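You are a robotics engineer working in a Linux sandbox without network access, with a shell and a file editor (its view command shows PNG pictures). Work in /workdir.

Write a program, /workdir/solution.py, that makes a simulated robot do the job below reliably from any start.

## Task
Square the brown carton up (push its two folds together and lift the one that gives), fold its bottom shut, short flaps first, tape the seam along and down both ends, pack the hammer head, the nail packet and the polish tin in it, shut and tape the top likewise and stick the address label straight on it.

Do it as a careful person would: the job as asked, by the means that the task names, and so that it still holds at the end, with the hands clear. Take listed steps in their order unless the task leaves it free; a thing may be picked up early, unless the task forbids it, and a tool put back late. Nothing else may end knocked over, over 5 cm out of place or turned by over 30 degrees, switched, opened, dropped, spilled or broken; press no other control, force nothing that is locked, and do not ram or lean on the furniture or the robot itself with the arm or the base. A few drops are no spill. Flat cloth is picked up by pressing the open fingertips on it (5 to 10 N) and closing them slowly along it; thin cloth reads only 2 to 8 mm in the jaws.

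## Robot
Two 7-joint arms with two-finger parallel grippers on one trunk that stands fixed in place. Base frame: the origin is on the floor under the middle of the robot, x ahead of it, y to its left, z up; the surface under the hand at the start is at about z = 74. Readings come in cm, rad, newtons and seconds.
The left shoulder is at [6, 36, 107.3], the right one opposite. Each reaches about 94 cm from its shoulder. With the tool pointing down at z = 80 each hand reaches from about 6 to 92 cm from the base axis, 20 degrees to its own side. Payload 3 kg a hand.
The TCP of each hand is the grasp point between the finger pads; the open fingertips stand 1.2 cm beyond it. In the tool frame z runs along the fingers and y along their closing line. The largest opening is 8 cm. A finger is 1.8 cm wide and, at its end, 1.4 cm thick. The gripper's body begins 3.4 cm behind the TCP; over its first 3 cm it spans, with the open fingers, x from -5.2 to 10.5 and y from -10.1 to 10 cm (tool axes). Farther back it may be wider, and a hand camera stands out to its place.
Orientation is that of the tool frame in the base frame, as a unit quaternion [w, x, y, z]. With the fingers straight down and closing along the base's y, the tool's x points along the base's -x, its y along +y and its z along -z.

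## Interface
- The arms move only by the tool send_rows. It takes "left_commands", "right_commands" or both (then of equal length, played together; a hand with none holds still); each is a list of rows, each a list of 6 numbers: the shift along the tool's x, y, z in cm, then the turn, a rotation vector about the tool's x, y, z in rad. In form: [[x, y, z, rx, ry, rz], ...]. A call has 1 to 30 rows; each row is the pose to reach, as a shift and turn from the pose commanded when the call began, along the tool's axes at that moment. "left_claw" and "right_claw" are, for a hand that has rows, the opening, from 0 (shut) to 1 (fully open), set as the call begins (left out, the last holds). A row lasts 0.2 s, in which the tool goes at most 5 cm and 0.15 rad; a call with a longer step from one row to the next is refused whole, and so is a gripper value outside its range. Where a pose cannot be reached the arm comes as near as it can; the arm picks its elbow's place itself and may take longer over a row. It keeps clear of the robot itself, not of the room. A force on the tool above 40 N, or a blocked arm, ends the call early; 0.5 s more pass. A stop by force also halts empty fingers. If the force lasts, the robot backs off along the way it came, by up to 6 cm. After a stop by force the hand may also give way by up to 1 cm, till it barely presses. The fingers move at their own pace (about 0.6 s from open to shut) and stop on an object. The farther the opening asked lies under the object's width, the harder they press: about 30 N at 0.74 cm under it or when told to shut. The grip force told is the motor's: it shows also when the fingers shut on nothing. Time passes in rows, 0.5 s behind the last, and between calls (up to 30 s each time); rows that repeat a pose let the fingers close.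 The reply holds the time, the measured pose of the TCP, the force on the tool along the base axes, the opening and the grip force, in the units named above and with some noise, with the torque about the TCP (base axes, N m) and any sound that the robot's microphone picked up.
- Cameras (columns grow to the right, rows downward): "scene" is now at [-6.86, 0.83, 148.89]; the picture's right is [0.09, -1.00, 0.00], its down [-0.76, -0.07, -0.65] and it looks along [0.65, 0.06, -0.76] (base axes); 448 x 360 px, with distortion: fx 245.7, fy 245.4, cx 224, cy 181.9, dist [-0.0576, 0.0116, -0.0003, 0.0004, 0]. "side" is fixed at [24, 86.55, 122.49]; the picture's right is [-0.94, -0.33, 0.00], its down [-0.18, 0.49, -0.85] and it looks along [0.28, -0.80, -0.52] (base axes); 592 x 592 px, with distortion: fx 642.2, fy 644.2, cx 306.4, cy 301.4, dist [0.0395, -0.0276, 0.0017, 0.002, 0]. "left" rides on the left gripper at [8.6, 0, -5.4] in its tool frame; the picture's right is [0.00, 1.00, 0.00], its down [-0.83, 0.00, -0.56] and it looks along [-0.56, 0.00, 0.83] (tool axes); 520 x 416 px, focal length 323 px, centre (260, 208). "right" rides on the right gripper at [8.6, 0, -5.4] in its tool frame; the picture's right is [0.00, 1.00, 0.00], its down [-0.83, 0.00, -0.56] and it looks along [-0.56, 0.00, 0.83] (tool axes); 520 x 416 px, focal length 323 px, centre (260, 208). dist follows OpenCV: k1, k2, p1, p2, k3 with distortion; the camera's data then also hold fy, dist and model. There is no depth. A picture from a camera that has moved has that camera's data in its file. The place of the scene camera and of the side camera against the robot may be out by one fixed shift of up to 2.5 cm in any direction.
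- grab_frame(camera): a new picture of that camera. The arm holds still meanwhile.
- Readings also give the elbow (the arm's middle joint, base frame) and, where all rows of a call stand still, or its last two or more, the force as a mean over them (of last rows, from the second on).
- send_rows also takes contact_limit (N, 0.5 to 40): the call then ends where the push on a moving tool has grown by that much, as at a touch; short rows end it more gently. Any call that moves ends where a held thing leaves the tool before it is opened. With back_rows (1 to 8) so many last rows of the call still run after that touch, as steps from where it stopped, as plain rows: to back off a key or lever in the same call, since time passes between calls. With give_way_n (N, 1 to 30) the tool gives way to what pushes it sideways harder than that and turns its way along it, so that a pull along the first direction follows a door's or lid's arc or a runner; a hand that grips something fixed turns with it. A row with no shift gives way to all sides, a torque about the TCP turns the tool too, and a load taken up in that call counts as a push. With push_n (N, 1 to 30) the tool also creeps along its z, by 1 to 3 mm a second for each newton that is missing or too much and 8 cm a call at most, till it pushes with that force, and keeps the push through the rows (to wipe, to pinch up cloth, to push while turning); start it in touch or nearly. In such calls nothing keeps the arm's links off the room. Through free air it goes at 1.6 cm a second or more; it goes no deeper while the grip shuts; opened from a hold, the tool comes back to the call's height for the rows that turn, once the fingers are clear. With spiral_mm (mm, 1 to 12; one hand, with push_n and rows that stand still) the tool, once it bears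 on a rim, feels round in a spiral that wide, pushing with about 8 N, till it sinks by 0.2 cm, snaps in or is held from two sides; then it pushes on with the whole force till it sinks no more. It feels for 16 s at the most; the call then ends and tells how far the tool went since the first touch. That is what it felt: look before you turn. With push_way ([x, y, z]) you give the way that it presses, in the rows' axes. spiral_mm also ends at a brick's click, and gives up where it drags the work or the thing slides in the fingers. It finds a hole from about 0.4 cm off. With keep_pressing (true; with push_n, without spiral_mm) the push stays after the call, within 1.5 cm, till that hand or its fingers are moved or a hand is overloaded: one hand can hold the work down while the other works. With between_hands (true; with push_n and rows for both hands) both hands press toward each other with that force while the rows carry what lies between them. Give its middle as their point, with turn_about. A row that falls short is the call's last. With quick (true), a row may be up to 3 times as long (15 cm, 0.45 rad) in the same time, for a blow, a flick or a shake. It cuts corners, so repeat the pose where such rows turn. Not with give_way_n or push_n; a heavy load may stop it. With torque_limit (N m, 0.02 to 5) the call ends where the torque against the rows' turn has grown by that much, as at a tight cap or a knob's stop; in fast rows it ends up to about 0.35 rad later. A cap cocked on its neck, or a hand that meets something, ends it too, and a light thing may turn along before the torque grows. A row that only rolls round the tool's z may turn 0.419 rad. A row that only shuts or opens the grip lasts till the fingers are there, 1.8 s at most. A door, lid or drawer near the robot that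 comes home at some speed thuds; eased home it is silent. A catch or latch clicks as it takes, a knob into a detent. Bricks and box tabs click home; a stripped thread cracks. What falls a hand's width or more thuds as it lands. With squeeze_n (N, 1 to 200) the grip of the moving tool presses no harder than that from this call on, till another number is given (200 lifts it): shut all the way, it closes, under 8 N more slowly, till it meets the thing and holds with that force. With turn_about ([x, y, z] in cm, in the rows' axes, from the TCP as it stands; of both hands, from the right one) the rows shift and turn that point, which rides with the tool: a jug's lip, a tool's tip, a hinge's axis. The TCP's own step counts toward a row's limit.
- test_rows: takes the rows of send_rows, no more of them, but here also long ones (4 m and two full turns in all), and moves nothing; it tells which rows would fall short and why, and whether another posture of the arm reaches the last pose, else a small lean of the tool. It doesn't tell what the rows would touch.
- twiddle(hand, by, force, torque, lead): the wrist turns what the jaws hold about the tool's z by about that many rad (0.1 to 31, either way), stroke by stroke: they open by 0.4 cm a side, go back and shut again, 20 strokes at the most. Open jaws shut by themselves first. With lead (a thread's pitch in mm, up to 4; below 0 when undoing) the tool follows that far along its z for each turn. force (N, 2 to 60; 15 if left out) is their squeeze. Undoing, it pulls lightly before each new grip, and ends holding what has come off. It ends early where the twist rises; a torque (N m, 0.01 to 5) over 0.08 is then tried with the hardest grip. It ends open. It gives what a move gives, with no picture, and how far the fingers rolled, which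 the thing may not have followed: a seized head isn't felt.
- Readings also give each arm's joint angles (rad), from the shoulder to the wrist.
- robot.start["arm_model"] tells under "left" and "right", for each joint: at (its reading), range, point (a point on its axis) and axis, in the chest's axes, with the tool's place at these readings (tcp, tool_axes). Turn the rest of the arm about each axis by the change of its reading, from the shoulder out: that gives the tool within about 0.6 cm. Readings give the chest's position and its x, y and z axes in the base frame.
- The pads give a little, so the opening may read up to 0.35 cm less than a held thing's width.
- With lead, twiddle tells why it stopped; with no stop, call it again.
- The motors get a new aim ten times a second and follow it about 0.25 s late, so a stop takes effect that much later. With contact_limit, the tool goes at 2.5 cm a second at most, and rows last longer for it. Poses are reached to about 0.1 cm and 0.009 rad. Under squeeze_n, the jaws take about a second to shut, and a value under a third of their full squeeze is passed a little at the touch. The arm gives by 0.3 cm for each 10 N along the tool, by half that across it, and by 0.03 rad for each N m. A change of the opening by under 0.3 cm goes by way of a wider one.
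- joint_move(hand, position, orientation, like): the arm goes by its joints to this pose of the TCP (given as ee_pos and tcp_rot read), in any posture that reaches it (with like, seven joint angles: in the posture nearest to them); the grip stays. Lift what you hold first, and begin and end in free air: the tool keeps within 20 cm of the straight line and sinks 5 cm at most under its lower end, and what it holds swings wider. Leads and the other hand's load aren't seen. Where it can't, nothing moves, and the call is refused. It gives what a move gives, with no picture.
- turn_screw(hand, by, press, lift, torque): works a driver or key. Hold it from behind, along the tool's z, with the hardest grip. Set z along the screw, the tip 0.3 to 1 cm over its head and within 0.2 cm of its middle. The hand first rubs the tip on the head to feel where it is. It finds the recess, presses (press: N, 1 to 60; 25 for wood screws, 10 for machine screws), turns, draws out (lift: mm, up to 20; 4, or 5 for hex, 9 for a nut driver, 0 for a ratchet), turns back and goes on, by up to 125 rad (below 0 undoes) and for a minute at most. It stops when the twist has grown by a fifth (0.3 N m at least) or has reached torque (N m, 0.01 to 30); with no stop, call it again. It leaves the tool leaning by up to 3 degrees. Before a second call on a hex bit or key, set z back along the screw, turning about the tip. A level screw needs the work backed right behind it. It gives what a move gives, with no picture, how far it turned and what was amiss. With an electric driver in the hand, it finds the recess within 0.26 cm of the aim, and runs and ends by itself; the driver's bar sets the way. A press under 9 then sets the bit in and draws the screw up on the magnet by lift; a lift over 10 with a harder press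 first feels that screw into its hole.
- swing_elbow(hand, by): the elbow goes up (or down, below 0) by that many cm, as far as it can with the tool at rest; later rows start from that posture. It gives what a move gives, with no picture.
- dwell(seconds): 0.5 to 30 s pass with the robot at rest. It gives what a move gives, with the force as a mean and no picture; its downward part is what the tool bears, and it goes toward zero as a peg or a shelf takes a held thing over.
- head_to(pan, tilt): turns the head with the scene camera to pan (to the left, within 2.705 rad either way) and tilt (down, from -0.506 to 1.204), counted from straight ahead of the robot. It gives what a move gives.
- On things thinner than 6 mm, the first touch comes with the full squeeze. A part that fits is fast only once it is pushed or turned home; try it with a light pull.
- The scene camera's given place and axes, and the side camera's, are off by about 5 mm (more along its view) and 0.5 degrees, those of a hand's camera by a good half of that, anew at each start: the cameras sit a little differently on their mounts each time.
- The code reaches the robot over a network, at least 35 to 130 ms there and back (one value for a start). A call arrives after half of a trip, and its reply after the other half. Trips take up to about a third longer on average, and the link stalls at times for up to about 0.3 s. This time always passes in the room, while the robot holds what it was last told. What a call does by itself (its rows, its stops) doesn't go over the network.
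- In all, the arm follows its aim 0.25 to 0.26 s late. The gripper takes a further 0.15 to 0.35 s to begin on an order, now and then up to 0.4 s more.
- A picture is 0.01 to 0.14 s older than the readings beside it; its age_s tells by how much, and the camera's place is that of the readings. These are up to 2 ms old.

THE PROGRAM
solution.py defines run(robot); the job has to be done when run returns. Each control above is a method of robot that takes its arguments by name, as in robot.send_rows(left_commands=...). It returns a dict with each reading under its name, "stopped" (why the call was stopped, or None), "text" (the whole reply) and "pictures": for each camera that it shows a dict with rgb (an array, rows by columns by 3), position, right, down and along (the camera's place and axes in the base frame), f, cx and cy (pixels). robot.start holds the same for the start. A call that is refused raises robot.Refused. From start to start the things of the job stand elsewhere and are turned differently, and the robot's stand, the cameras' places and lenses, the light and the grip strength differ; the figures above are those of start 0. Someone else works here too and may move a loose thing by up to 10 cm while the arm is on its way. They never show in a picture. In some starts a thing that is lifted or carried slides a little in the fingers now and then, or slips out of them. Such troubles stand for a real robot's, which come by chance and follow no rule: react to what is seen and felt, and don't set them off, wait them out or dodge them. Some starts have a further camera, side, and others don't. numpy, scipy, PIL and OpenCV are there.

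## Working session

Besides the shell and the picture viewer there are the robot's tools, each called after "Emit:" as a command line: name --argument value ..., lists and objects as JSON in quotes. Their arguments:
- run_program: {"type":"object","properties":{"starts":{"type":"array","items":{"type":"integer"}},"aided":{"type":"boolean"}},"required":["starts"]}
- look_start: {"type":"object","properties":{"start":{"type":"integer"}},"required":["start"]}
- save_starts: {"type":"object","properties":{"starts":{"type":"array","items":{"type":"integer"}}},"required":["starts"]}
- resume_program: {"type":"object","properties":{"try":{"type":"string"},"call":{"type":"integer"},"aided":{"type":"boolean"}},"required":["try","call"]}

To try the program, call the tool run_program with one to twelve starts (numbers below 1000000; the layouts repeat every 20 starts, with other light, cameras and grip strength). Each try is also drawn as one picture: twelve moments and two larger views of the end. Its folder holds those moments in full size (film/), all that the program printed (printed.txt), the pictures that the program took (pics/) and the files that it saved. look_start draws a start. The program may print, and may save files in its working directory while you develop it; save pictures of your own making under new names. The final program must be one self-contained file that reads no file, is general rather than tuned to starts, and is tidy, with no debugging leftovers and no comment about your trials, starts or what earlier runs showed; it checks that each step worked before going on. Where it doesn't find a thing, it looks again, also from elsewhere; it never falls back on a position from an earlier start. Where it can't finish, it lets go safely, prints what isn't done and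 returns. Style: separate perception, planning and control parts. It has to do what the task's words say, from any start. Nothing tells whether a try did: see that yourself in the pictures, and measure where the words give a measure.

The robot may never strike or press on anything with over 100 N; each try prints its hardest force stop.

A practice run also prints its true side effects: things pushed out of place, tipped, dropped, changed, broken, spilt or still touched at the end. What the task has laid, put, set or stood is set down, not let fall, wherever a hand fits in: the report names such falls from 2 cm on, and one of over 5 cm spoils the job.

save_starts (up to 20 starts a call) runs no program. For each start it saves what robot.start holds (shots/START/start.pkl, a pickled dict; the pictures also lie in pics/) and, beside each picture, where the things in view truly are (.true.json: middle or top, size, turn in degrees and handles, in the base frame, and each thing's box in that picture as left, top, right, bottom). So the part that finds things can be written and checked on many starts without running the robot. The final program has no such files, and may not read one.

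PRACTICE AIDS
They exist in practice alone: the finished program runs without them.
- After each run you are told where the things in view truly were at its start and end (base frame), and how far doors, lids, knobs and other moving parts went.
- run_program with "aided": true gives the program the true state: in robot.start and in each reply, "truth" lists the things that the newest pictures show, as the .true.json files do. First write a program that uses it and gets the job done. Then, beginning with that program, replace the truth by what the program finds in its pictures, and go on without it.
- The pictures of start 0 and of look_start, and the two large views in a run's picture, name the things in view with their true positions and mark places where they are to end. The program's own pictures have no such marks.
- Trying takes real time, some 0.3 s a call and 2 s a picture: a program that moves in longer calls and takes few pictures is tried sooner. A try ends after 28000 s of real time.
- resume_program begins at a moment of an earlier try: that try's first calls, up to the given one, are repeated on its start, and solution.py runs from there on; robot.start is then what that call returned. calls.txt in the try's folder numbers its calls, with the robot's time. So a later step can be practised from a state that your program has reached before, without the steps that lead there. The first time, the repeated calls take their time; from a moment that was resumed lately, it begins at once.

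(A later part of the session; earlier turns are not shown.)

View /workdir/tmp/m.png

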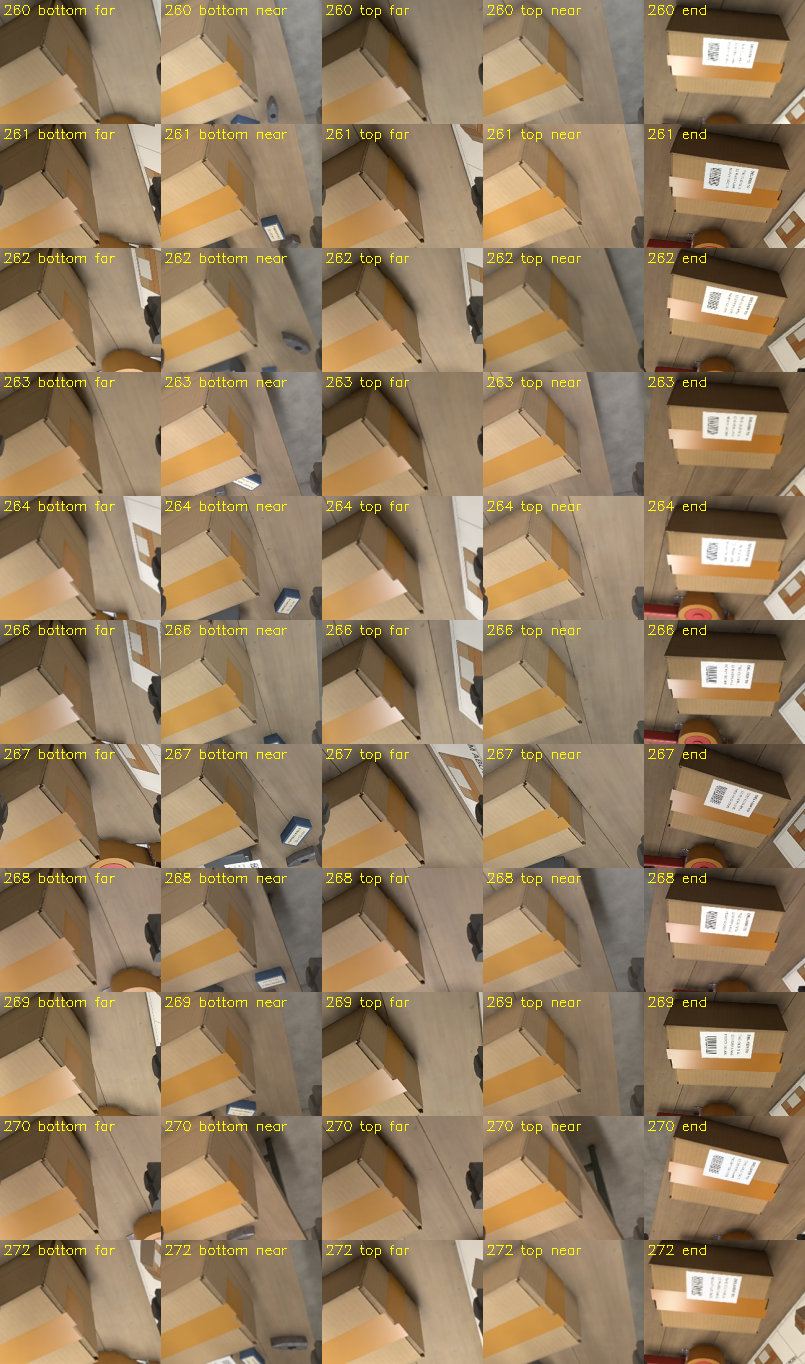

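Emit:
run_program --starts '[271,273,274,275,276,277,279,285,298,280,281,282]'

```text
start 271: the program ran to its end; ended at 976 s after 348 calls; force stops 0; side effects: none; picture: runs/093_start271/film.png
truly, at the start (base frame, cm): brown carton middle [55.3, 5.6, 74.2], turned -153.0 degrees; hammer head middle [37.9, 30.5, 75.5], turned -101.0 degrees; brown carton inside top [53.5, 9.1, 81.3], turned -153.0 degrees; nail packet middle [44.6, 41.5, 75.4], turned 58.0 degrees; polish tin middle [48.7, -43.9, 75.6], turned -70.0 degrees; address label middle [56.3, 33.0, 81.5], turned -90.0 degrees; brown carton back wall middle [42.9, -0.8, 75.1], turned to 178.0 degrees (shut 90.0, open 0.0); brown carton back top flap middle [46.6, -8.0, 75.1], turned to 0.0 degrees (shut 90.0, open 0.0); label feeder middle [60.1, 33.0, 77.7], turned -90.0 degrees; brown carton back bottom flap middle [39.2, 6.5, 75.1], turned to 0.0 degrees (shut 90.0, open 0.0); brown carton right bottom flap middle [36.7, 4.7, 74.4], turned to -0.0 degrees (shut 90.0, open 0.0); brown carton front top flap middle [59.0, -1.7, 74.2], turned to 0.0 degrees (shut 90.0, open 0.0); brown carton left bottom flap middle [54.5, 13.8, 74.8], turned to 0.0 degrees (shut 90.0, open 0.0); brown carton left wall middle [58.0, 7.0, 74.8], turned to 2.0 degrees (shut 90.0, open 0.0); brown carton left top flap middle [61.5, 0.1, 74.8], turned to 0.0 degrees (shut 90.0, open 0.0); brown carton front bottom flap middle [51.6, 12.8, 74.2], turned to 0.0 degrees (shut 90.0, open 0.0)
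truly, at the end (base frame, cm): brown carton middle [52.0, -2.1, 78.7], turned -174.0 degrees; hammer head middle [53.9, 7.7, 76.2], turned -174.0 degrees; brown carton inside top [51.3, 5.0, 74.8], turned -174.0 degrees; nail packet middle [54.5, 3.8, 76.1], turned -175.0 degrees; polish tin middle [47.3, 4.0, 76.3], turned 24.0 degrees; address label middle [50.4, 8.8, 83.5], turned -83.0 degrees; brown carton back top flap middle [50.3, 8.5, 83.3], turned to 90.3 degrees (shut 90.0, open 0.0); brown carton front top flap middle [51.7, 1.4, 83.3], turned to 90.2 degrees (shut 90.0, open 0.0); brown carton right top flap middle [44.4, 4.5, 82.9], turned to 90.0 degrees (shut 90.0, open 0.0); brown carton left top flap middle [57.6, 5.5, 82.9], turned to 90.0 degrees (shut 90.0, open 0.0); brown carton back wall middle [50.0, 12.1, 78.7], turned to 92.6 degrees (shut 90.0, open 0.0); brown carton left wall middle [61.2, 6.0, 78.7], turned to 87.4 degrees (shut 90.0, open 0.0); brown carton right wall middle [40.9, 4.0, 78.7], turned to 87.4 degrees (shut 90.0, open 0.0); red tape gun middle [52.3, -26.5, 76.9], turned 10.0 degrees; leaflet middle [80.9, 2.0, 87.3], turned -90.0 degrees; brown carton back bottom flap middle [50.3, 8.5, 74.2], turned to 90.0 degrees (shut 90.0, open 0.0)
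truly, parts that move: brown carton back wall turns from 90 (shut) to 0 (open) degrees: 178 at the start, 45 to 178 on the way, 92.6 at the end; brown carton back top flap turns from 90 (shut) to 0 (open) degrees: 0 at the start, -155.4 to 90.3 on the way, 90.3 at the end; brown carton back bottom flap turns from 90 (shut) to 0 (open) degrees: 0 at the start, -0.3 to 90.5 on the way, 90 at the end; brown carton right bottom flap turns from 90 (shut) to 0 (open) degrees: -0 at the start, -0 to 155.9 on the way, 89.7 at the end; brown carton front top flap turns from 90 (shut) to 0 (open) degrees: 0 at the start, -156.8 to 90.6 on the way, 90.2 at the end; brown carton left bottom flap turns from 90 (shut) to 0 (open) degrees: 0 at the start, 0 to 157.4 on the way, 89.7 at the end; brown carton left wall turns from 90 (shut) to 0 (open) degrees: 2 at the start, 2 to 135 on the way, 87.4 at the end; brown carton left top flap turns from 90 (shut) to 0 (open) degrees: 0 at the start, 0 to 136 on the way, 90 at the end

start 273: the program ran to its end; ended at 1115 s after 404 calls; force stops 0; side effects: none; picture: runs/093_start273/film.png
truly, at the start (base frame, cm): brown carton middle [43.8, 7.4, 74.2], turned -115.0 degrees; hammer head middle [30.0, 27.4, 75.5], turned 92.0 degrees; brown carton inside top [40.2, 9.0, 81.3], turned -115.0 degrees; nail packet middle [33.5, 43.0, 75.4], turned -155.0 degrees; polish tin middle [26.4, -21.0, 75.6], turned -164.0 degrees; address label middle [46.4, 30.8, 81.5], turned -84.0 degrees; brown carton back top flap middle [45.3, -8.7, 75.1], turned to 0.0 degrees (shut 90.0, open 0.0); brown carton front top flap middle [51.1, 4.0, 74.2], turned to 0.0 degrees (shut 90.0, open 0.0); brown carton left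 top flap middle [52.0, 6.9, 74.8], turned to 0.0 degrees (shut 90.0, open 0.0); brown carton back wall middle [37.9, -5.3, 75.1], turned to 178.0 degrees (shut 90.0, open 0.0); leaflet middle [77.1, -5.7, 87.3], turned -93.0 degrees; label feeder middle [50.2, 31.2, 77.7], turned -84.0 degrees; red tape gun middle [47.4, -26.6, 76.9], turned 10.0 degrees; brown carton left wall middle [45.0, 10.1, 74.8], turned to 2.0 degrees (shut 90.0, open 0.0); brown carton back bottom flap middle [30.5, -1.9, 75.1], turned to 0.0 degrees (shut 90.0, open 0.0); brown carton right bottom flap middle [29.6, -4.8, 74.4], turned to -0.0 degrees (shut 90.0, open 0.0)
truly, at the end (base frame, cm): brown carton middle [50.1, -2.8, 78.7], turned -174.0 degrees; hammer head middle [51.3, 7.0, 76.2], turned 8.0 degrees; brown carton inside top [49.4, 4.3, 74.8], turned -174.0 degrees; nail packet middle [52.5, 2.8, 76.1], turned 6.0 degrees; polish tin middle [45.0, 3.0, 76.3], turned -163.0 degrees; address label middle [48.5, 8.0, 83.5], turned -83.0 degrees; brown carton back top flap middle [48.5, 7.9, 83.3], turned to 90.3 degrees (shut 90.0, open 0.0); brown carton front top flap middle [49.8, 0.7, 83.3], turned to 90.2 degrees (shut 90.0, open 0.0); brown carton right top flap middle [42.5, 3.8, 82.9], turned to 90.0 degrees (shut 90.0, open 0.0); brown carton left top flap middle [55.7, 4.8, 82.9], turned to 90.0 degrees (shut 90.0, open 0.0); brown carton back wall middle [48.1, 11.4, 78.7], turned to 92.6 degrees (shut 90.0, open 0.0); leaflet middle [77.1, -5.7, 87.3], turned -93.0 degrees; label feeder middle [50.2, 31.2, 77.7], turned -84.0 degrees; brown carton right wall middle [39.0, 3.3, 78.7], turned to 87.4 degrees (shut 90.0, open 0.0); brown carton left wall middle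 [59.2, 5.3, 78.7], turned to 87.4 degrees (shut 90.0, open 0.0); red tape gun middle [47.1, -26.6, 76.9], turned 10.0 degrees
truly, parts that move: brown carton back top flap turns from 90 (shut) to 0 (open) degrees: 0 at the start, -156.3 to 90.3 on the way, 90.3 at the end; brown carton front top flap turns from 90 (shut) to 0 (open) degrees: 0 at the start, -158.2 to 90.6 on the way, 90.2 at the end; brown carton left top flap turns from 90 (shut) to 0 (open) degrees: 0 at the start, 0 to 136.2 on the way, 90 at the end; brown carton back wall turns from 90 (shut) to 0 (open) degrees: 178 at the start, 45 to 178 on the way, 92.6 at the end; brown carton left wall turns from 90 (shut) to 0 (open) degrees: 2 at the start, 2 to 135 on the way, 87.4 at the end; brown carton back bottom flap turns from 90 (shut) to 0 (open) degrees: 0 at the start, 0 to 90.5 on the way, 90 at the end; brown carton right bottom flap turns from 90 (shut) to 0 (open) degrees: -0 at the start, -0 to 156.7 on the way, 89.7 at the end; brown carton left bottom flap turns from 90 (shut) to 0 (open) degrees: 0 at the start, 0 to 159.1 on the way, 89.7 at the end
Trying to turn the seam into reach: the fingers do not meet the hammer head.

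start 274: the program ran to its end; ended at 1086 s after 406 calls; force stops 0; side effects: none; picture: runs/093_start274/film.png
truly, at the start (base frame, cm): brown carton middle [50.6, 18.0, 74.2], turned -71.0 degrees; hammer head middle [34.3, 25.9, 75.5], turned -97.0 degrees; brown carton inside top [46.8, 16.7, 81.3], turned -71.0 degrees; nail packet middle [40.7, 38.7, 75.4], turned -44.0 degrees; polish tin middle [39.0, -38.5, 75.6], turned 136.0 degrees; address label middle [53.4, 41.7, 81.5], turned -107.0 degrees; brown carton back wall middle [55.2, 4.8, 75.1], turned to 178.0 degrees (shut 90.0, open 0.0); brown carton back bottom flap middle [47.5, 2.1, 75.1], turned to 0.0 degrees (shut 90.0, open 0.0); brown carton right wall middle [56.2, 2.0, 74.4], turned to 2.0 degrees (shut 90.0, open 0.0); brown carton right bottom flap middle [48.9, -0.6, 74.4], turned to -0.0 degrees (shut 90.0, open 0.0); label feeder middle [57.0, 40.6, 77.7], turned -107.0 degrees; brown carton back top flap middle [62.9, 7.5, 75.1], turned to 0.0 degrees (shut 90.0, open 0.0); brown carton right top flap middle [63.5, 4.5, 74.4], turned to -0.0 degrees (shut 90.0, open 0.0); brown carton front bottom flap middle [42.9, 15.3, 74.2], turned to 0.0 degrees (shut 90.0, open 0.0); brown carton left wall middle [49.6, 20.9, 74.8], turned to 2.0 degrees (shut 90.0, open 0.0); brown carton left bottom flap middle [42.3, 18.3, 74.8], turned to 0.0 degrees (shut 90.0, open 0.0)
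truly, at the end (base frame, cm): brown carton middle [51.8, 3.3, 78.7], turned -169.0 degrees; hammer head middle [51.8, 13.2, 76.1], turned 11.0 degrees; brown carton inside top [50.5, 10.3, 74.8], turned -169.0 degrees; nail packet middle [53.1, 9.0, 76.1], turned 13.0 degrees; polish tin middle [46.2, 8.6, 76.3], turned -39.0 degrees; address label middle [49.4, 13.9, 83.5], turned -79.0 degrees; brown carton back top flap middle [49.2, 13.8, 83.3], turned to 90.3 degrees (shut 90.0, open 0.0); brown carton front top flap middle [51.2, 6.8, 83.3], turned to 90.2 degrees (shut 90.0, open 0.0); brown carton right top flap middle [43.7, 9.2, 82.9], turned to 90.0 degrees (shut 90.0, open 0.0); brown carton back wall middle [48.5, 17.3, 78.7], turned to 92.7 degrees (shut 90.0, open 0.0); brown carton left top flap middle [56.7, 11.4, 82.9], turned to 90.0 degrees (shut 90.0, open 0.0); brown carton right wall middle [40.2, 8.4, 78.7], turned to 87.3 degrees (shut 90.0, open 0.0); red tape gun middle [52.4, -21.3, 76.9], turned 11.0 degrees; brown carton left wall middle [60.2, 12.2, 78.7], turned to 87.3 degrees (shut 90.0, open 0.0); brown carton back bottom flap middle [49.2, 13.8, 74.2], turned to 90.0 degrees (shut 90.0, open 0.0); label feeder middle [57.0, 40.6, 77.7], turned -107.0 degrees
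truly, parts that move: brown carton back wall turns from 90 (shut) to 0 (open) degrees: 178 at the start, 45 to 178 on the way, 92.7 at the end; brown carton back bottom flap turns from 90 (shut) to 0 (open) degrees: 0 at the start, 0 to 90.5 on the way, 90 at the end; brown carton right wall turns from 90 (shut) to 0 (open) degrees: 2 at the start, 2 to 135 on the way, 87.3 at the end; brown carton right bottom flap turns from 90 (shut) to 0 (open) degrees: -0 at the start, -0 to 156.9 on the way, 89.7 at the end; brown carton back top flap turns from 90 (shut) to 0 (open) degrees: 0 at the start, -155.9 to 90.3 on the way, 90.3 at the end; brown carton right top flap turns from 90 (shut) to 0 (open) degrees: -0 at the start, -0 to 133.7 on the way, 90 at the end; brown carton front bottom flap turns from 90 (shut) to 0 (open) degrees: 0 at the start, 0 to 90.5 on the way, 90 at the end; brown carton left wall turns from 90 (shut) to 0 (open) degrees: 2 at the start, 2 to 135 on the way, 87.3 at the end
Trying to shut and tape the top: a move was stopped (stopped in row 7 (right hand): the held thing left the tool; the commanded pose is now the measured one).

start 275: the program ran to its end; ended at 1078 s after 397 calls; force stops 0; side effects: none; picture: runs/093_start275/film.png
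truly, at the start (base frame, cm): brown carton middle [52.2, 3.4, 74.2], turned -144.0 degrees; hammer head middle [34.8, 25.1, 75.5], turned -94.0 degrees; brown carton inside top [49.9, 6.6, 81.3], turned -144.0 degrees; nail packet middle [37.5, 38.0, 75.4], turned -172.0 degrees; polish tin middle [49.3, -43.0, 75.6], turned -146.0 degrees; address label middle [47.7, 37.0, 81.5], turned -107.0 degrees; label feeder middle [51.3, 35.9, 77.7], turned -107.0 degrees; brown carton back top flap middle [45.6, -11.4, 75.1], turned to 0.0 degrees (shut 90.0, open 0.0); brown carton front top flap middle [56.9, -3.2, 74.2], turned to 0.0 degrees (shut 90.0, open 0.0); brown carton left top flap middle [59.2, -1.1, 74.8], turned to 0.0 degrees (shut 90.0, open 0.0); red tape gun middle [47.4, -26.6, 76.9], turned 10.0 degrees; brown carton back wall middle [40.8, -4.8, 75.1], turned to 178.0 degrees (shut 90.0, open 0.0); brown carton left wall middle [54.6, 5.2, 74.8], turned to 2.0 degrees (shut 90.0, open 0.0); leaflet middle [77.4, 2.4, 87.3], turned -91.0 degrees; brown carton back bottom flap middle [36.1, 1.8, 75.1], turned to 0.0 degrees (shut 90.0, open 0.0); brown carton left bottom flap middle [50.1, 11.4, 74.8], turned to 0.0 degrees (shut 90.0, open 0.0)
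truly, at the end (base frame, cm): brown carton middle [49.8, 0.8, 78.7], turned -170.0 degrees; hammer head middle [50.0, 10.7, 76.1], turned 10.0 degrees; brown carton inside top [48.5, 7.8, 74.8], turned -170.0 degrees; nail packet middle [51.0, 6.7, 76.0], turned -169.0 degrees; polish tin middle [44.1, 6.3, 76.3], turned 43.0 degrees; address label middle [47.5, 11.6, 83.5], turned -79.0 degrees; brown carton back top flap middle [47.3, 11.3, 83.3], turned to 90.3 degrees (shut 90.0, open 0.0); brown carton front top flap middle [49.2, 4.3, 83.3], turned to 90.1 degrees (shut 90.0, open 0.0); brown carton left top flap middle [54.8, 8.8, 82.9], turned to 90.0 degrees (shut 90.0, open 0.0); brown carton right top flap middle [41.7, 6.8, 82.9], turned to 90.0 degrees (shut 90.0, open 0.0); brown carton back wall middle [46.7, 14.8, 78.7], turned to 92.7 degrees (shut 90.0, open 0.0); brown carton left wall middle [58.3, 9.6, 78.7], turned to 87.3 degrees (shut 90.0, open 0.0); label feeder middle [51.3, 35.9, 77.7], turned -107.0 degrees; leaflet middle [77.4, 2.4, 87.3], turned -91.0 degrees; brown carton right wall middle [38.2, 6.0, 78.7], turned to 87.3 degrees (shut 90.0, open 0.0); red tape gun middle [48.1, -26.1, 76.9], turned 11.0 degrees
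truly, parts that move: brown carton back top flap turns from 90 (shut) to 0 (open) degrees: 0 at the start, -156.2 to 90.3 on the way, 90.3 at the end; brown carton front top flap turns from 90 (shut) to 0 (open) degrees: 0 at the start, -156.2 to 90.6 on the way, 90.1 at the end; brown carton left top flap turns from 90 (shut) to 0 (open) degrees: 0 at the start, 0 to 136.2 on the way, 90 at the end; brown carton back wall turns from 90 (shut) to 0 (open) degrees: 178 at the start, 45 to 178 on the way, 92.7 at the end; brown carton left wall turns from 90 (shut) to 0 (open) degrees: 2 at the start, 2 to 135 on the way, 87.3 at the end; brown carton back bottom flap turns from 90 (shut) to 0 (open) degrees: 0 at the start, -0.4 to 90.5 on the way, 90 at the end; brown carton left bottom flap turns from 90 (shut) to 0 (open) degrees: 0 at the start, 0 to 159.1 on the way, 89.7 at the end; brown carton front bottom flap turns from 90 (shut) to 0 (open) degrees: 0 at the start, 0 to 90.5 on the way, 90 at the end

start 276: the program ran to its end; ended at 1087 s after 415 calls; force stops 0; side effects: none; picture: runs/093_start276/film.png
truly, at the start (base frame, cm): hammer head middle [36.5, 31.6, 75.5], turned -180.0 degrees; brown carton inside top [51.8, 13.8, 81.3], turned 173.0 degrees; nail packet middle [46.3, 44.0, 75.4], turned -56.0 degrees; polish tin middle [31.4, -27.2, 75.6], turned 16.0 degrees; address label middle [60.0, 34.6, 81.5], turned -100.0 degrees; leaflet middle [82.2, 2.2, 87.3], turned -94.0 degrees; brown carton left top flap middle [53.4, 1.9, 74.8], turned to 0.0 degrees (shut 90.0, open 0.0); label feeder middle [63.8, 33.9, 77.7], turned -100.0 degrees; brown carton front top flap middle [50.4, 1.8, 74.2], turned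 to 0.0 degrees (shut 90.0, open 0.0); brown carton left wall middle [54.4, 9.5, 74.8], turned to 2.0 degrees (shut 90.0, open 0.0); brown carton left bottom flap middle [55.3, 17.2, 74.8], turned to 0.0 degrees (shut 90.0, open 0.0); red tape gun middle [52.4, -26.6, 76.9], turned 10.0 degrees; brown carton front bottom flap middle [52.4, 18.0, 74.2], turned to 0.0 degrees (shut 90.0, open 0.0); brown carton back top flap middle [36.5, 3.5, 75.1], turned to 0.0 degrees (shut 90.0, open 0.0); brown carton back bottom flap middle [38.5, 19.7, 75.1], turned to 0.0 degrees (shut 90.0, open 0.0); brown carton back wall middle [37.5, 11.6, 75.1], turned to 178.0 degrees (shut 90.0, open 0.0)
truly, at the end (base frame, cm): brown carton middle [49.6, 6.5, 78.7], turned -165.0 degrees; hammer head middle [48.5, 16.2, 76.1], turned 16.0 degrees; brown carton inside top [47.8, 13.4, 74.8], turned -165.0 degrees; nail packet middle [50.3, 12.4, 76.0], turned 18.0 degrees; polish tin middle [43.3, 11.2, 76.3], turned 84.0 degrees; address label middle [46.3, 16.9, 83.5], turned -75.0 degrees; brown carton back top flap middle [46.2, 16.8, 83.3], turned to 90.3 degrees (shut 90.0, open 0.0); brown carton front top flap middle [48.7, 10.0, 83.3], turned to 90.1 degrees (shut 90.0, open 0.0); brown carton right top flap middle [41.0, 11.8, 82.9], turned to 90.0 degrees (shut 90.0, open 0.0); brown carton back wall middle [45.3, 20.2, 78.7], turned to 92.7 degrees (shut 90.0, open 0.0); brown carton left top flap middle [53.9, 14.9, 82.9], turned to 90.0 degrees (shut 90.0, open 0.0); brown carton right wall middle [37.6, 10.7, 78.7], turned to 87.3 degrees (shut 90.0, open 0.0); brown carton left wall middle [57.3, 16.0, 78.7], turned to 87.3 degrees (shut 90.0, open 0.0); brown carton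 back bottom flap middle [46.2, 16.8, 74.2], turned to 90.0 degrees (shut 90.0, open 0.0); brown carton front bottom flap middle [48.7, 10.0, 74.2], turned to 90.0 degrees (shut 90.0, open 0.0); leaflet middle [82.2, 2.2, 87.3], turned -94.0 degrees
truly, parts that move: brown carton left top flap turns from 90 (shut) to 0 (open) degrees: 0 at the start, 0 to 136.7 on the way, 90 at the end; brown carton front top flap turns from 90 (shut) to 0 (open) degrees: 0 at the start, -155.6 to 90.6 on the way, 90.1 at the end; brown carton left wall turns from 90 (shut) to 0 (open) degrees: 2 at the start, 2 to 135 on the way, 87.3 at the end; brown carton left bottom flap turns from 90 (shut) to 0 (open) degrees: 0 at the start, 0 to 156.9 on the way, 89.7 at the end; brown carton front bottom flap turns from 90 (shut) to 0 (open) degrees: 0 at the start, -0.1 to 90.5 on the way, 90 at the end; brown carton back top flap turns from 90 (shut) to 0 (open) degrees: 0 at the start, -159 to 90.3 on the way, 90.3 at the end; brown carton back bottom flap turns from 90 (shut) to 0 (open) degrees: 0 at the start, -0.3 to 90.5 on the way, 90 at the end; brown carton back wall turns from 90 (shut) to 0 (open) degrees: 178 at the start, 45 to 178 on the way, 92.7 at the end

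start 277: the program ran to its end; ended at 1066 s after 394 calls; force stops 0; side effects: none; picture: runs/093_start277/film.png
truly, at the start (base frame, cm): hammer head middle [38.9, 34.8, 75.5], turned 63.0 degrees; brown carton inside top [31.6, 7.6, 81.3], turned -78.0 degrees; nail packet middle [47.8, 30.4, 75.4], turned 73.0 degrees; polish tin middle [44.8, -38.1, 75.6], turned -171.0 degrees; address label middle [60.2, 37.3, 81.5], turned -96.0 degrees; label feeder middle [64.0, 36.9, 77.7], turned -96.0 degrees; brown carton back wall middle [38.4, -5.3, 75.1], turned to 178.0 degrees (shut 90.0, open 0.0); brown carton back top flap middle [46.3, -3.6, 75.1], turned to 0.0 degrees (shut 90.0, open 0.0); brown carton back bottom flap middle [30.4, -6.9, 75.1], turned to 0.0 degrees (shut 90.0, open 0.0); brown carton right bottom flap middle [31.4, -9.8, 74.4], turned to -0.0 degrees (shut 90.0, open 0.0); red tape gun middle [47.4, -21.6, 76.9], turned 10.0 degrees; brown carton front top flap middle [43.4, 10.1, 74.2], turned to 0.0 degrees (shut 90.0, open 0.0); brown carton left wall middle [34.8, 11.4, 74.8], turned to 2.0 degrees (shut 90.0, open 0.0); brown carton left top flap middle [42.4, 13.0, 74.8], turned to 0.0 degrees (shut 90.0, open 0.0); brown carton front bottom flap middle [27.5, 6.7, 74.2], turned to 0.0 degrees (shut 90.0, open 0.0); brown carton left bottom flap middle [27.3, 9.8, 74.8], turned to 0.0 degrees (shut 90.0, open 0.0)
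truly, at the end (base frame, cm): brown carton middle [50.1, 4.1, 78.7], turned -167.0 degrees; hammer head middle [50.5, 14.0, 76.2], turned -167.0 degrees; brown carton inside top [48.5, 11.1, 74.8], turned -167.0 degrees; nail packet middle [51.2, 10.0, 76.1], turned -165.0 degrees; polish tin middle [44.4, 9.4, 76.3], turned 21.0 degrees; address label middle [47.2, 14.7, 83.5], turned -77.0 degrees; brown carton back top flap middle [47.1, 14.5, 83.3], turned to 90.3 degrees (shut 90.0, open 0.0); brown carton front top flap middle [49.3, 7.6, 83.3], turned to 90.2 degrees (shut 90.0, open 0.0); brown carton right top flap middle [41.8, 9.7, 82.9], turned to 90.0 degrees (shut 90.0, open 0.0); brown carton left top flap middle [54.7, 12.3, 82.9], turned to 90.0 degrees (shut 90.0, open 0.0); brown carton back wall middle [46.4, 17.9, 78.7], turned to 92.6 degrees (shut 90.0, open 0.0); brown carton left wall middle [58.2, 13.3, 78.7], turned to 87.4 degrees (shut 90.0, open 0.0); brown carton right wall middle [38.3, 8.8, 78.7], turned to 87.4 degrees (shut 90.0, open 0.0); red tape gun middle [47.2, -21.6, 76.9], turned 10.0 degrees; leaflet middle [79.7, 7.0, 87.3], turned -85.0 degrees; brown carton back bottom flap middle [47.1, 14.5, 74.2], turned to 90.0 degrees (shut 90.0, open 0.0)
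truly, parts that move: brown carton back wall turns from 90 (shut) to 0 (open) degrees: 178 at the start, 45 to 178 on the way, 92.6 at the end; brown carton back top flap turns from 90 (shut) to 0 (open) degrees: 0 at the start, -156 to 90.3 on the way, 90.3 at the end; brown carton back bottom flap turns from 90 (shut) to 0 (open) degrees: 0 at the start, -0.1 to 90.5 on the way, 90 at the end; brown carton right bottom flap turns from 90 (shut) to 0 (open) degrees: -0 at the start, -0 to 156.4 on the way, 89.7 at the end; brown carton front top flap turns from 90 (shut) to 0 (open) degrees: 0 at the start, -157.5 to 90.6 on the way, 90.2 at the end; brown carton left wall turns from 90 (shut) to 0 (open) degrees: 2 at the start, 2 to 135 on the way, 87.4 at the end; brown carton left top flap turns from 90 (shut) to 0 (open) degrees: 0 at the start, 0 to 136.1 on the way, 90 at the end; brown carton front bottom flap turns from 90 (shut) to 0 (open) degrees: 0 at the start, 0 to 90.5 on the way, 90 at the end
Trying to pack the hammer head: a move was stopped (stopped in row 21 (left hand): the held thing left the tool; the commanded pose is now the measured one).

start 279: the program ran to its end; ended at 1054 s after 375 calls; force stops 0; side effects: none; picture: runs/093_start279/film.png
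truly, at the start (base frame, cm): brown carton middle [41.0, 9.0, 74.2], turned -90.0 degrees; hammer head middle [37.8, 39.3, 75.5], turned -84.0 degrees; brown carton inside top [37.0, 9.0, 81.3], turned -90.0 degrees; nail packet middle [28.9, 25.2, 75.4], turned -84.0 degrees; polish tin middle [34.0, -46.2, 75.6], turned 94.0 degrees; address label middle [51.3, 33.0, 81.5], turned -90.0 degrees; label feeder middle [55.1, 33.0, 77.7], turned -90.0 degrees; leaflet middle [75.9, 2.0, 87.3], turned -90.0 degrees; red tape gun middle [47.4, -26.6, 76.9], turned 10.0 degrees; brown carton back top flap middle [49.1, -5.0, 75.1], turned to 0.0 degrees (shut 90.0, open 0.0); brown carton back wall middle [41.0, -5.0, 75.1], turned to 178.0 degrees (shut 90.0, open 0.0); brown carton front top flap middle [49.1, 9.0, 74.2], turned to 0.0 degrees (shut 90.0, open 0.0); brown carton left top flap middle [48.7, 12.0, 74.8], turned to 0.0 degrees (shut 90.0, open 0.0); brown carton left wall middle [41.0, 12.0, 74.8], turned to 2.0 degrees (shut 90.0, open 0.0); brown carton back bottom flap middle [32.9, -5.0, 75.1], turned to 0.0 degrees (shut 90.0, open 0.0); brown carton left bottom flap middle [33.3, 12.0, 74.8], turned to 0.0 degrees (shut 90.0, open 0.0)
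truly, at the end (base frame, cm): brown carton middle [48.8, 0.6, 78.7], turned -170.0 degrees; hammer head middle [48.7, 10.3, 76.1], turned 11.0 degrees; brown carton inside top [47.5, 7.6, 74.8], turned -170.0 degrees; nail packet middle [50.1, 6.5, 76.1], turned -168.0 degrees; polish tin middle [42.9, 5.8, 76.3], turned -49.0 degrees; address label middle [46.6, 11.3, 83.5], turned -81.0 degrees; brown carton back top flap middle [46.3, 11.1, 83.3], turned to 90.3 degrees (shut 90.0, open 0.0); brown carton front top flap middle [48.2, 4.1, 83.3], turned to 90.2 degrees (shut 90.0, open 0.0); brown carton left top flap middle [53.8, 8.6, 82.9], turned to 90.0 degrees (shut 90.0, open 0.0); brown carton right top flap middle [40.7, 6.5, 82.9], turned to 90.0 degrees (shut 90.0, open 0.0); brown carton back wall middle [45.6, 14.6, 78.7], turned to 92.7 degrees (shut 90.0, open 0.0); leaflet middle [75.9, 2.0, 87.3], turned -90.0 degrees; brown carton left wall middle [57.2, 9.4, 78.7], turned to 87.3 degrees (shut 90.0, open 0.0); brown carton right wall middle [37.2, 5.8, 78.7], turned to 87.3 degrees (shut 90.0, open 0.0); label feeder middle [55.1, 33.0, 77.7], turned -90.0 degrees; red tape gun middle [48.8, -26.3, 76.9], turned 10.0 degrees
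truly, parts that move: brown carton back top flap turns from 90 (shut) to 0 (open) degrees: 0 at the start, -158.7 to 90.3 on the way, 90.3 at the end; brown carton back wall turns from 90 (shut) to 0 (open) degrees: 178 at the start, 45 to 178 on the way, 92.7 at the end; brown carton front top flap turns from 90 (shut) to 0 (open) degrees: 0 at the start, -155.5 to 90.6 on the way, 90.2 at the end; brown carton left top flap turns from 90 (shut) to 0 (open) degrees: 0 at the start, 0 to 136.3 on the way, 90 at the end; brown carton left wall turns from 90 (shut) to 0 (open) degrees: 2 at the start, 2 to 135 on the way, 87.3 at the end; brown carton back bottom flap turns from 90 (shut) to 0 (open) degrees: 0 at the start, -0.2 to 90.5 on the way, 90 at the end; brown carton left bottom flap turns from 90 (shut) to 0 (open) degrees: 0 at the start, 0 to 154.9 on the way, 89.7 at the end; brown carton right wall turns from 90 (shut) to 0 (open) degrees: 2 at the start, 2 to 135 on the way, 87.3 at the end

start 285: the program ran to its end; ended at 1024 s after 393 calls; force stops 0; side effects: none; picture: runs/093_start285/film.png
truly, at the start (base frame, cm): brown carton middle [56.0, 24.0, 74.2], turned -90.0 degrees; hammer head middle [73.4, 35.5, 75.5], turned -160.0 degrees; brown carton inside top [52.0, 24.0, 81.3], turned -90.0 degrees; nail packet middle [56.1, 49.8, 75.4], turned 142.0 degrees; polish tin middle [55.4, -30.3, 75.6], turned -51.0 degrees; address label middle [66.3, 48.0, 81.5], turned -90.0 degrees; brown carton right bottom flap middle [48.3, 7.0, 74.4], turned to -0.0 degrees (shut 90.0, open 0.0); brown carton back bottom flap middle [47.9, 10.0, 75.1], turned to 0.0 degrees (shut 90.0, open 0.0); brown carton right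 wall middle [56.0, 7.0, 74.4], turned to 2.0 degrees (shut 90.0, open 0.0); red tape gun middle [62.4, -11.6, 76.9], turned 10.0 degrees; brown carton back wall middle [56.0, 10.0, 75.1], turned to 178.0 degrees (shut 90.0, open 0.0); brown carton right top flap middle [63.7, 7.0, 74.4], turned to -0.0 degrees (shut 90.0, open 0.0); brown carton back top flap middle [64.1, 10.0, 75.1], turned to 0.0 degrees (shut 90.0, open 0.0); brown carton left bottom flap middle [48.2, 27.0, 74.8], turned to 0.0 degrees (shut 90.0, open 0.0); brown carton front bottom flap middle [47.9, 24.0, 74.2], turned to 0.0 degrees (shut 90.0, open 0.0); brown carton left wall middle [56.0, 27.0, 74.8], turned to 2.0 degrees (shut 90.0, open 0.0)
truly, at the end (base frame, cm): brown carton middle [54.6, 8.9, 78.7], turned -164.0 degrees; hammer head middle [54.4, 19.0, 76.2], turned -165.0 degrees; brown carton inside top [52.6, 15.8, 74.8], turned -164.0 degrees; nail packet middle [55.5, 14.9, 76.1], turned -164.0 degrees; polish tin middle [48.6, 14.1, 76.3], turned 144.0 degrees; address label middle [51.2, 19.4, 83.5], turned -73.0 degrees; brown carton back top flap middle [51.0, 19.1, 83.3], turned to 90.3 degrees (shut 90.0, open 0.0); brown carton front top flap middle [53.6, 12.3, 83.3], turned to 90.1 degrees (shut 90.0, open 0.0); brown carton left top flap middle [58.7, 17.3, 82.9], turned to 90.0 degrees (shut 90.0, open 0.0); brown carton right top flap middle [45.9, 14.0, 82.9], turned to 90.0 degrees (shut 90.0, open 0.0); brown carton back wall middle [50.1, 22.5, 78.7], turned to 92.7 degrees (shut 90.0, open 0.0); red tape gun middle [64.8, -11.5, 76.9], turned 9.0 degrees; brown carton left wall middle [62.1, 18.5, 78.7], turned to 87.3 degrees (shut 90.0, open 0.0);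 brown carton right wall middle [42.5, 12.9, 78.7], turned to 87.3 degrees (shut 90.0, open 0.0); brown carton back bottom flap middle [51.0, 19.1, 74.2], turned to 90.0 degrees (shut 90.0, open 0.0); brown carton front bottom flap middle [53.6, 12.3, 74.2], turned to 90.0 degrees (shut 90.0, open 0.0)
truly, parts that move: brown carton right bottom flap turns from 90 (shut) to 0 (open) degrees: -0 at the start, -0 to 157 on the way, 89.7 at the end; brown carton back bottom flap turns from 90 (shut) to 0 (open) degrees: 0 at the start, 0 to 90.5 on the way, 90 at the end; brown carton right wall turns from 90 (shut) to 0 (open) degrees: 2 at the start, 2 to 135 on the way, 87.3 at the end; brown carton back wall turns from 90 (shut) to 0 (open) degrees: 178 at the start, 45 to 178 on the way, 92.7 at the end; brown carton right top flap turns from 90 (shut) to 0 (open) degrees: -0 at the start, -0 to 133.7 on the way, 90 at the end; brown carton back top flap turns from 90 (shut) to 0 (open) degrees: 0 at the start, -158.4 to 90.3 on the way, 90.3 at the end; brown carton left bottom flap turns from 90 (shut) to 0 (open) degrees: 0 at the start, 0 to 158.9 on the way, 89.7 at the end; brown carton front bottom flap turns from 90 (shut) to 0 (open) degrees: 0 at the start, 0 to 90.5 on the way, 90 at the end

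start 298: the program ran to its end; ended at 969 s after 357 calls; force stops 0; side effects: none; picture: runs/093_start298/film.png
truly, at the start (base frame, cm): brown carton middle [45.9, 17.3, 74.2], turned -56.0 degrees; hammer head middle [53.1, 47.6, 75.5], turned -130.0 degrees; brown carton inside top [42.7, 15.0, 81.3], turned -56.0 degrees; nail packet middle [48.8, 36.8, 75.4], turned -11.0 degrees; polish tin middle [49.3, -33.3, 75.6], turned -55.0 degrees; address label middle [67.7, 43.2, 81.5], turned -60.0 degrees; brown carton back wall middle [53.8, 5.7, 75.1], turned to 178.0 degrees (shut 90.0, open 0.0); red tape gun middle [57.4, -16.6, 76.9], turned 10.0 degrees; brown carton back top flap middle [60.5, 10.2, 75.1], turned to 0.0 degrees (shut 90.0, open 0.0); brown carton back bottom flap middle [47.0, 1.1, 75.1], turned to 0.0 degrees (shut 90.0, open 0.0); leaflet middle [86.7, 10.5, 87.3], turned -90.0 degrees; brown carton front top flap middle [52.7, 21.8, 74.2], turned to 0.0 degrees (shut 90.0, open 0.0); label feeder middle [70.9, 45.1, 77.7], turned -60.0 degrees; brown carton front bottom flap middle [39.2, 12.7, 74.2], turned to 0.0 degrees (shut 90.0, open 0.0); brown carton left wall middle [44.2, 19.8, 74.8], turned to 2.0 degrees (shut 90.0, open 0.0); brown carton left top flap middle [50.7, 24.1, 74.8], turned to 0.0 degrees (shut 90.0, open 0.0)
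truly, at the end (base frame, cm): brown carton middle [56.2, 7.3, 78.7], turned -168.0 degrees; hammer head middle [55.7, 17.3, 76.1], turned 13.0 degrees; brown carton inside top [54.6, 14.4, 74.8], turned -168.0 degrees; nail packet middle [57.8, 13.5, 76.1], turned 12.0 degrees; polish tin middle [50.0, 12.5, 76.3], turned 13.0 degrees; address label middle [53.5, 17.9, 83.5], turned -78.0 degrees; brown carton back top flap middle [53.3, 17.8, 83.3], turned to 90.3 degrees (shut 90.0, open 0.0); brown carton front top flap middle [55.4, 10.8, 83.3], turned to 90.2 degrees (shut 90.0, open 0.0); brown carton left top flap middle [60.8, 15.5, 82.9], turned to 90.0 degrees (shut 90.0, open 0.0); brown carton right top flap middle [47.8, 13.1, 82.9], turned to 90.0 degrees (shut 90.0, open 0.0); brown carton back wall middle [52.5, 21.2, 78.7], turned to 92.7 degrees (shut 90.0, open 0.0); brown carton left wall middle [64.3, 16.5, 78.7], turned to 87.3 degrees (shut 90.0, open 0.0); red tape gun middle [57.4, -16.5, 76.9], turned 11.0 degrees; brown carton right wall middle [44.4, 12.2, 78.7], turned to 87.3 degrees (shut 90.0, open 0.0); brown carton back bottom flap middle [53.3, 17.8, 74.2], turned to 90.0 degrees (shut 90.0, open 0.0); brown carton front bottom flap middle [55.4, 10.8, 74.2], turned to 90.0 degrees (shut 90.0, open 0.0)
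truly, parts that move: brown carton back wall turns from 90 (shut) to 0 (open) degrees: 178 at the start, 45 to 178 on the way, 92.7 at the end; brown carton back top flap turns from 90 (shut) to 0 (open) degrees: 0 at the start, -156.4 to 90.3 on the way, 90.3 at the end; brown carton back bottom flap turns from 90 (shut) to 0 (open) degrees: 0 at the start, -0.1 to 90.5 on the way, 90 at the end; brown carton front top flap turns from 90 (shut) to 0 (open) degrees: 0 at the start, -157 to 90.6 on the way, 90.2 at the end; brown carton front bottom flap turns from 90 (shut) to 0 (open) degrees: 0 at the start, 0 to 90.5 on the way, 90 at the end; brown carton left wall turns from 90 (shut) to 0 (open) degrees: 2 at the start, 2 to 135 on the way, 87.3 at the end; brown carton left top flap turns from 90 (shut) to 0 (open) degrees: 0 at the start, 0 to 136.5 on the way, 90 at the end; brown carton left bottom flap turns from 90 (shut) to 0 (open) degrees: 0 at the start, 0 to 158.2 on the way, 89.7 at the end

start 280: the program ran to its end; ended at 1179 s after 459 calls; force stops 0; side effects: none; picture: runs/093_start280/film.png
truly, at the start (base frame, cm): brown carton middle [51.0, 19.0, 74.2], turned -90.0 degrees; hammer head middle [41.1, 45.2, 75.5], turned -103.0 degrees; brown carton inside top [47.0, 19.0, 81.3], turned -90.0 degrees; nail packet middle [50.7, 35.5, 75.4], turned -49.0 degrees; polish tin middle [45.3, -30.5, 75.6], turned -61.0 degrees; address label middle [61.3, 43.0, 81.5], turned -90.0 degrees; brown carton back top flap middle [59.1, 5.0, 75.1], turned to 0.0 degrees (shut 90.0, open 0.0); brown carton back wall middle [51.0, 5.0, 75.1], turned to 178.0 degrees (shut 90.0, open 0.0); red tape gun middle [57.4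, -16.6, 76.9], turned 10.0 degrees; brown carton back bottom flap middle [42.9, 5.0, 75.1], turned to 0.0 degrees (shut 90.0, open 0.0); brown carton right bottom flap middle [43.3, 2.0, 74.4], turned to -0.0 degrees (shut 90.0, open 0.0); label feeder middle [65.1, 43.0, 77.7], turned -90.0 degrees; brown carton front top flap middle [59.1, 19.0, 74.2], turned to 0.0 degrees (shut 90.0, open 0.0); brown carton left top flap middle [58.7, 22.0, 74.8], turned to 0.0 degrees (shut 90.0, open 0.0); brown carton left wall middle [51.0, 22.0, 74.8], turned to 2.0 degrees (shut 90.0, open 0.0); brown carton front bottom flap middle [42.9, 19.0, 74.2], turned to 0.0 degrees (shut 90.0, open 0.0)
truly, at the end (base frame, cm): brown carton middle [53.7, 8.2, 78.7], turned -165.0 degrees; hammer head middle [52.8, 18.0, 76.1], turned 16.0 degrees; brown carton inside top [51.9, 15.1, 74.8], turned -165.0 degrees; nail packet middle [55.2, 14.4, 76.1], turned 16.0 degrees; polish tin middle [47.6, 12.8, 76.3], turned 155.0 degrees; address label middle [50.4, 18.7, 83.5], turned -74.0 degrees; brown carton back top flap middle [50.4, 18.5, 83.3], turned to 90.3 degrees (shut 90.0, open 0.0); brown carton front top flap middle [52.8, 11.6, 83.3], turned to 90.2 degrees (shut 90.0, open 0.0); brown carton right top flap middle [45.2, 13.5, 82.9], turned to 90.0 degrees (shut 90.0, open 0.0); brown carton left top flap middle [58.0, 16.6, 82.9], turned to 90.0 degrees (shut 90.0, open 0.0); brown carton back wall middle [49.5, 21.9, 78.7], turned to 92.6 degrees (shut 90.0, open 0.0); red tape gun middle [57.6, -16.6, 76.9], turned 11.0 degrees; brown carton right wall middle [41.8, 12.4, 78.7], turned to 87.4 degrees (shut 90.0, open 0.0); brown carton left wall middle [61.4,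 17.7, 78.7], turned to 87.4 degrees (shut 90.0, open 0.0); brown carton back bottom flap middle [50.4, 18.5, 74.2], turned to 90.0 degrees (shut 90.0, open 0.0); brown carton front bottom flap middle [52.8, 11.6, 74.2], turned to 90.0 degrees (shut 90.0, open 0.0)
truly, parts that move: brown carton back top flap turns from 90 (shut) to 0 (open) degrees: 0 at the start, -157.9 to 90.3 on the way, 90.3 at the end; brown carton back wall turns from 90 (shut) to 0 (open) degrees: 178 at the start, 45 to 178 on the way, 92.6 at the end; brown carton back bottom flap turns from 90 (shut) to 0 (open) degrees: 0 at the start, 0 to 90.6 on the way, 90 at the end; brown carton right bottom flap turns from 90 (shut) to 0 (open) degrees: -0 at the start, -0 to 160.6 on the way, 89.7 at the end; brown carton front top flap turns from 90 (shut) to 0 (open) degrees: 0 at the start, -153.9 to 90.6 on the way, 90.2 at the end; brown carton left top flap turns from 90 (shut) to 0 (open) degrees: 0 at the start, 0 to 136.6 on the way, 90 at the end; brown carton left wall turns from 90 (shut) to 0 (open) degrees: 2 at the start, 2 to 135 on the way, 87.4 at the end; brown carton front bottom flap turns from 90 (shut) to 0 (open) degrees: 0 at the start, 0 to 90.5 on the way, 90 at the end
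Trying to shut and tape the bottom: a move was stopped (stopped in row 7 (right hand): the held thing left the tool; the commanded pose is now the measured one).
Trying to shut and tape the bottom: a move was stopped (stopped in row 9 (right hand): the held thing left the tool; the commanded pose is now the measured one).
Trying to pack the hammer head: a move was stopped (stopped in row 8 (left hand): the held thing left the tool; the commanded pose is now the measured one).

start 281: the program ran to its end; ended at 927 s after 332 calls; force stops 0; side effects: none; picture: runs/093_start281/film.png
truly, at the start (base frame, cm): brown carton middle [53.3, 20.2, 74.2], turned -109.0 degrees; hammer head middle [37.8, 51.4, 75.5], turned 45.0 degrees; brown carton inside top [49.6, 21.5, 81.3], turned -109.0 degrees; nail packet middle [39.7, 41.4, 75.4], turned 92.0 degrees; polish tin middle [43.8, -34.0, 75.6], turned -21.0 degrees; address label middle [56.3, 43.0, 81.5], turned -90.0 degrees; brown carton back wall middle [48.8, 7.0, 75.1], turned to 178.0 degrees (shut 90.0, open 0.0); brown carton back bottom flap middle [41.1, 9.7, 75.1], turned to 0.0 degrees (shut 90.0, open 0.0); brown carton back top flap middle [56.5, 4.4, 75.1], turned to 0.0 degrees (shut 90.0, open 0.0); brown carton right bottom flap middle [40.5, 6.7, 74.4], turned to -0.0 degrees (shut 90.0, open 0.0); label feeder middle [60.1, 43.0, 77.7], turned -90.0 degrees; brown carton front bottom flap middle [45.6, 22.9, 74.2], turned to 0.0 degrees (shut 90.0, open 0.0); brown carton front top flap middle [61.0, 17.6, 74.2], turned to 0.0 degrees (shut 90.0, open 0.0); brown carton left wall middle [54.3, 23.1, 74.8], turned to 2.0 degrees (shut 90.0, open 0.0); red tape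 gun middle [52.4, -16.6, 76.9], turned 10.0 degrees; brown carton left bottom flap middle [47.0, 25.6, 74.8], turned to 0.0 degrees (shut 90.0, open 0.0)
truly, at the end (base frame, cm): brown carton middle [52.1, 6.0, 78.7], turned -166.0 degrees; hammer head middle [51.8, 15.8, 76.1], turned 14.0 degrees; brown carton inside top [50.4, 13.0, 74.8], turned -166.0 degrees; nail packet middle [53.7, 11.9, 76.1], turned 13.0 degrees; polish tin middle [46.2, 11.1, 76.3], turned -7.0 degrees; address label middle [49.0, 16.4, 83.5], turned -77.0 degrees; brown carton back top flap middle [49.0, 16.3, 83.3], turned to 90.3 degrees (shut 90.0, open 0.0); brown carton front top flap middle [51.2, 9.4, 83.3], turned to 90.2 degrees (shut 90.0, open 0.0); brown carton right top flap middle [43.6, 11.5, 82.9], turned to 90.0 degrees (shut 90.0, open 0.0); brown carton left top flap middle [56.6, 14.3, 82.9], turned to 90.0 degrees (shut 90.0, open 0.0); brown carton back wall middle [48.1, 19.8, 78.7], turned to 92.5 degrees (shut 90.0, open 0.0); red tape gun middle [52.6, -16.8, 76.9], turned 11.0 degrees; brown carton left wall middle [60.0, 15.3, 78.7], turned to 87.5 degrees (shut 90.0, open 0.0); brown carton right wall middle [40.2, 10.5, 78.7], turned to 87.5 degrees (shut 90.0, open 0.0); brown carton back bottom flap middle [49.0, 16.3, 74.2], turned to 90.0 degrees (shut 90.0, open 0.0); brown carton front bottom flap middle [51.2, 9.4, 74.2], turned to 90.0 degrees (shut 90.0, open 0.0)
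truly, parts that move: brown carton back wall turns from 90 (shut) to 0 (open) degrees: 178 at the start, 45 to 178 on the way, 92.5 at the end; brown carton back bottom flap turns from 90 (shut) to 0 (open) degrees: 0 at the start, -0.1 to 90.5 on the way, 90 at the end; brown carton back top flap turns from 90 (shut) to 0 (open) degrees: 0 at the start, -159.5 to 90.3 on the way, 90.3 at the end; brown carton right bottom flap turns from 90 (shut) to 0 (open) degrees: -0 at the start, -0 to 157.1 on the way, 89.7 at the end; brown carton front bottom flap turns from 90 (shut) to 0 (open) degrees: 0 at the start, 0 to 90.5 on the way, 90 at the end; brown carton front top flap turns from 90 (shut) to 0 (open) degrees: 0 at the start, -154.1 to 90.6 on the way, 90.2 at the end; brown carton left wall turns from 90 (shut) to 0 (open) degrees: 2 at the start, 2 to 135 on the way, 87.5 at the end; brown carton left bottom flap turns from 90 (shut) to 0 (open) degrees: 0 at the start, 0 to 158.3 on the way, 89.7 at the end

start 282: the program ran to its end; ended at 1001 s after 367 calls; force stops 0; side effects: none; picture: runs/093_start282/film.png
truly, at the start (base frame, cm): brown carton middle [51.8, 13.1, 74.2], turned -85.0 degrees; hammer head middle [43.3, 37.7, 75.5], turned -65.0 degrees; brown carton inside top [47.8, 12.8, 81.3], turned -85.0 degrees; nail packet middle [52.7, 40.8, 75.4], turned -106.0 degrees; polish tin middle [55.4, -39.0, 75.6], turned 10.0 degrees; address label middle [62.0, 38.5, 81.5], turned -93.0 degrees; brown carton back bottom flap middle [44.8, -1.5, 75.1], turned to 0.0 degrees (shut 90.0, open 0.0); brown carton back wall middle [52.9, -0.9, 75.1], turned to 178.0 degrees (shut 90.0, open 0.0); brown carton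 back top flap middle [61.0, -0.2, 75.1], turned to 0.0 degrees (shut 90.0, open 0.0); brown carton front bottom flap middle [43.6, 12.4, 74.2], turned to 0.0 degrees (shut 90.0, open 0.0); label feeder middle [65.8, 38.2, 77.7], turned -93.0 degrees; red tape gun middle [62.4, -21.6, 76.9], turned 10.0 degrees; brown carton left bottom flap middle [43.8, 15.5, 74.8], turned to 0.0 degrees (shut 90.0, open 0.0); brown carton left wall middle [51.5, 16.1, 74.8], turned to 2.0 degrees (shut 90.0, open 0.0); brown carton front top flap middle [59.9, 13.8, 74.2], turned to 0.0 degrees (shut 90.0, open 0.0); brown carton left top flap middle [59.2, 16.7, 74.8], turned to 0.0 degrees (shut 90.0, open 0.0)
truly, at the end (base frame, cm): brown carton middle [58.7, 1.8, 78.7], turned -173.0 degrees; hammer head middle [59.2, 11.8, 76.1], turned 11.0 degrees; brown carton inside top [57.8, 8.9, 74.8], turned -173.0 degrees; nail packet middle [60.9, 7.7, 76.1], turned -172.0 degrees; polish tin middle [53.2, 7.5, 76.3], turned -168.0 degrees; address label middle [56.8, 12.5, 83.5], turned -82.0 degrees; brown carton back top flap middle [56.7, 12.4, 83.3], turned to 90.3 degrees (shut 90.0, open 0.0); brown carton front top flap middle [58.3, 5.4, 83.3], turned to 90.1 degrees (shut 90.0, open 0.0); brown carton right top flap middle [50.9, 8.2, 82.9], turned to 90.0 degrees (shut 90.0, open 0.0); brown carton left top flap middle [64.1, 9.6, 82.9], turned to 90.0 degrees (shut 90.0, open 0.0); brown carton back wall middle [56.3, 16.0, 78.7], turned to 92.7 degrees (shut 90.0, open 0.0); brown carton left wall middle [67.6, 10.2, 78.7], turned to 87.3 degrees (shut 90.0, open 0.0); red tape gun middle [63.8, -21.4, 76.9], turned 10.0 degrees; brown carton right wall middle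 [47.4, 7.6, 78.7], turned to 87.3 degrees (shut 90.0, open 0.0); brown carton back bottom flap middle [56.7, 12.4, 74.2], turned to 90.0 degrees (shut 90.0, open 0.0); label feeder middle [65.8, 38.3, 77.7], turned -93.0 degrees
truly, parts that move: brown carton back bottom flap turns from 90 (shut) to 0 (open) degrees: 0 at the start, -0.1 to 90.4 on the way, 90 at the end; brown carton back wall turns from 90 (shut) to 0 (open) degrees: 178 at the start, 45 to 178 on the way, 92.7 at the end; brown carton back top flap turns from 90 (shut) to 0 (open) degrees: 0 at the start, -156.5 to 90.3 on the way, 90.3 at the end; brown carton front bottom flap turns from 90 (shut) to 0 (open) degrees: 0 at the start, 0 to 90.5 on the way, 90 at the end; brown carton left bottom flap turns from 90 (shut) to 0 (open) degrees: 0 at the start, 0 to 160.1 on the way, 89.7 at the end; brown carton left wall turns from 90 (shut) to 0 (open) degrees: 2 at the start, 2 to 135 on the way, 87.3 at the end; brown carton front top flap turns from 90 (shut) to 0 (open) degrees: 0 at the start, -155.3 to 90.6 on the way, 90.1 at the end; brown carton left top flap turns from 90 (shut) to 0 (open) degrees: 0 at the start, 0 to 136.5 on the way, 90 at the end
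```

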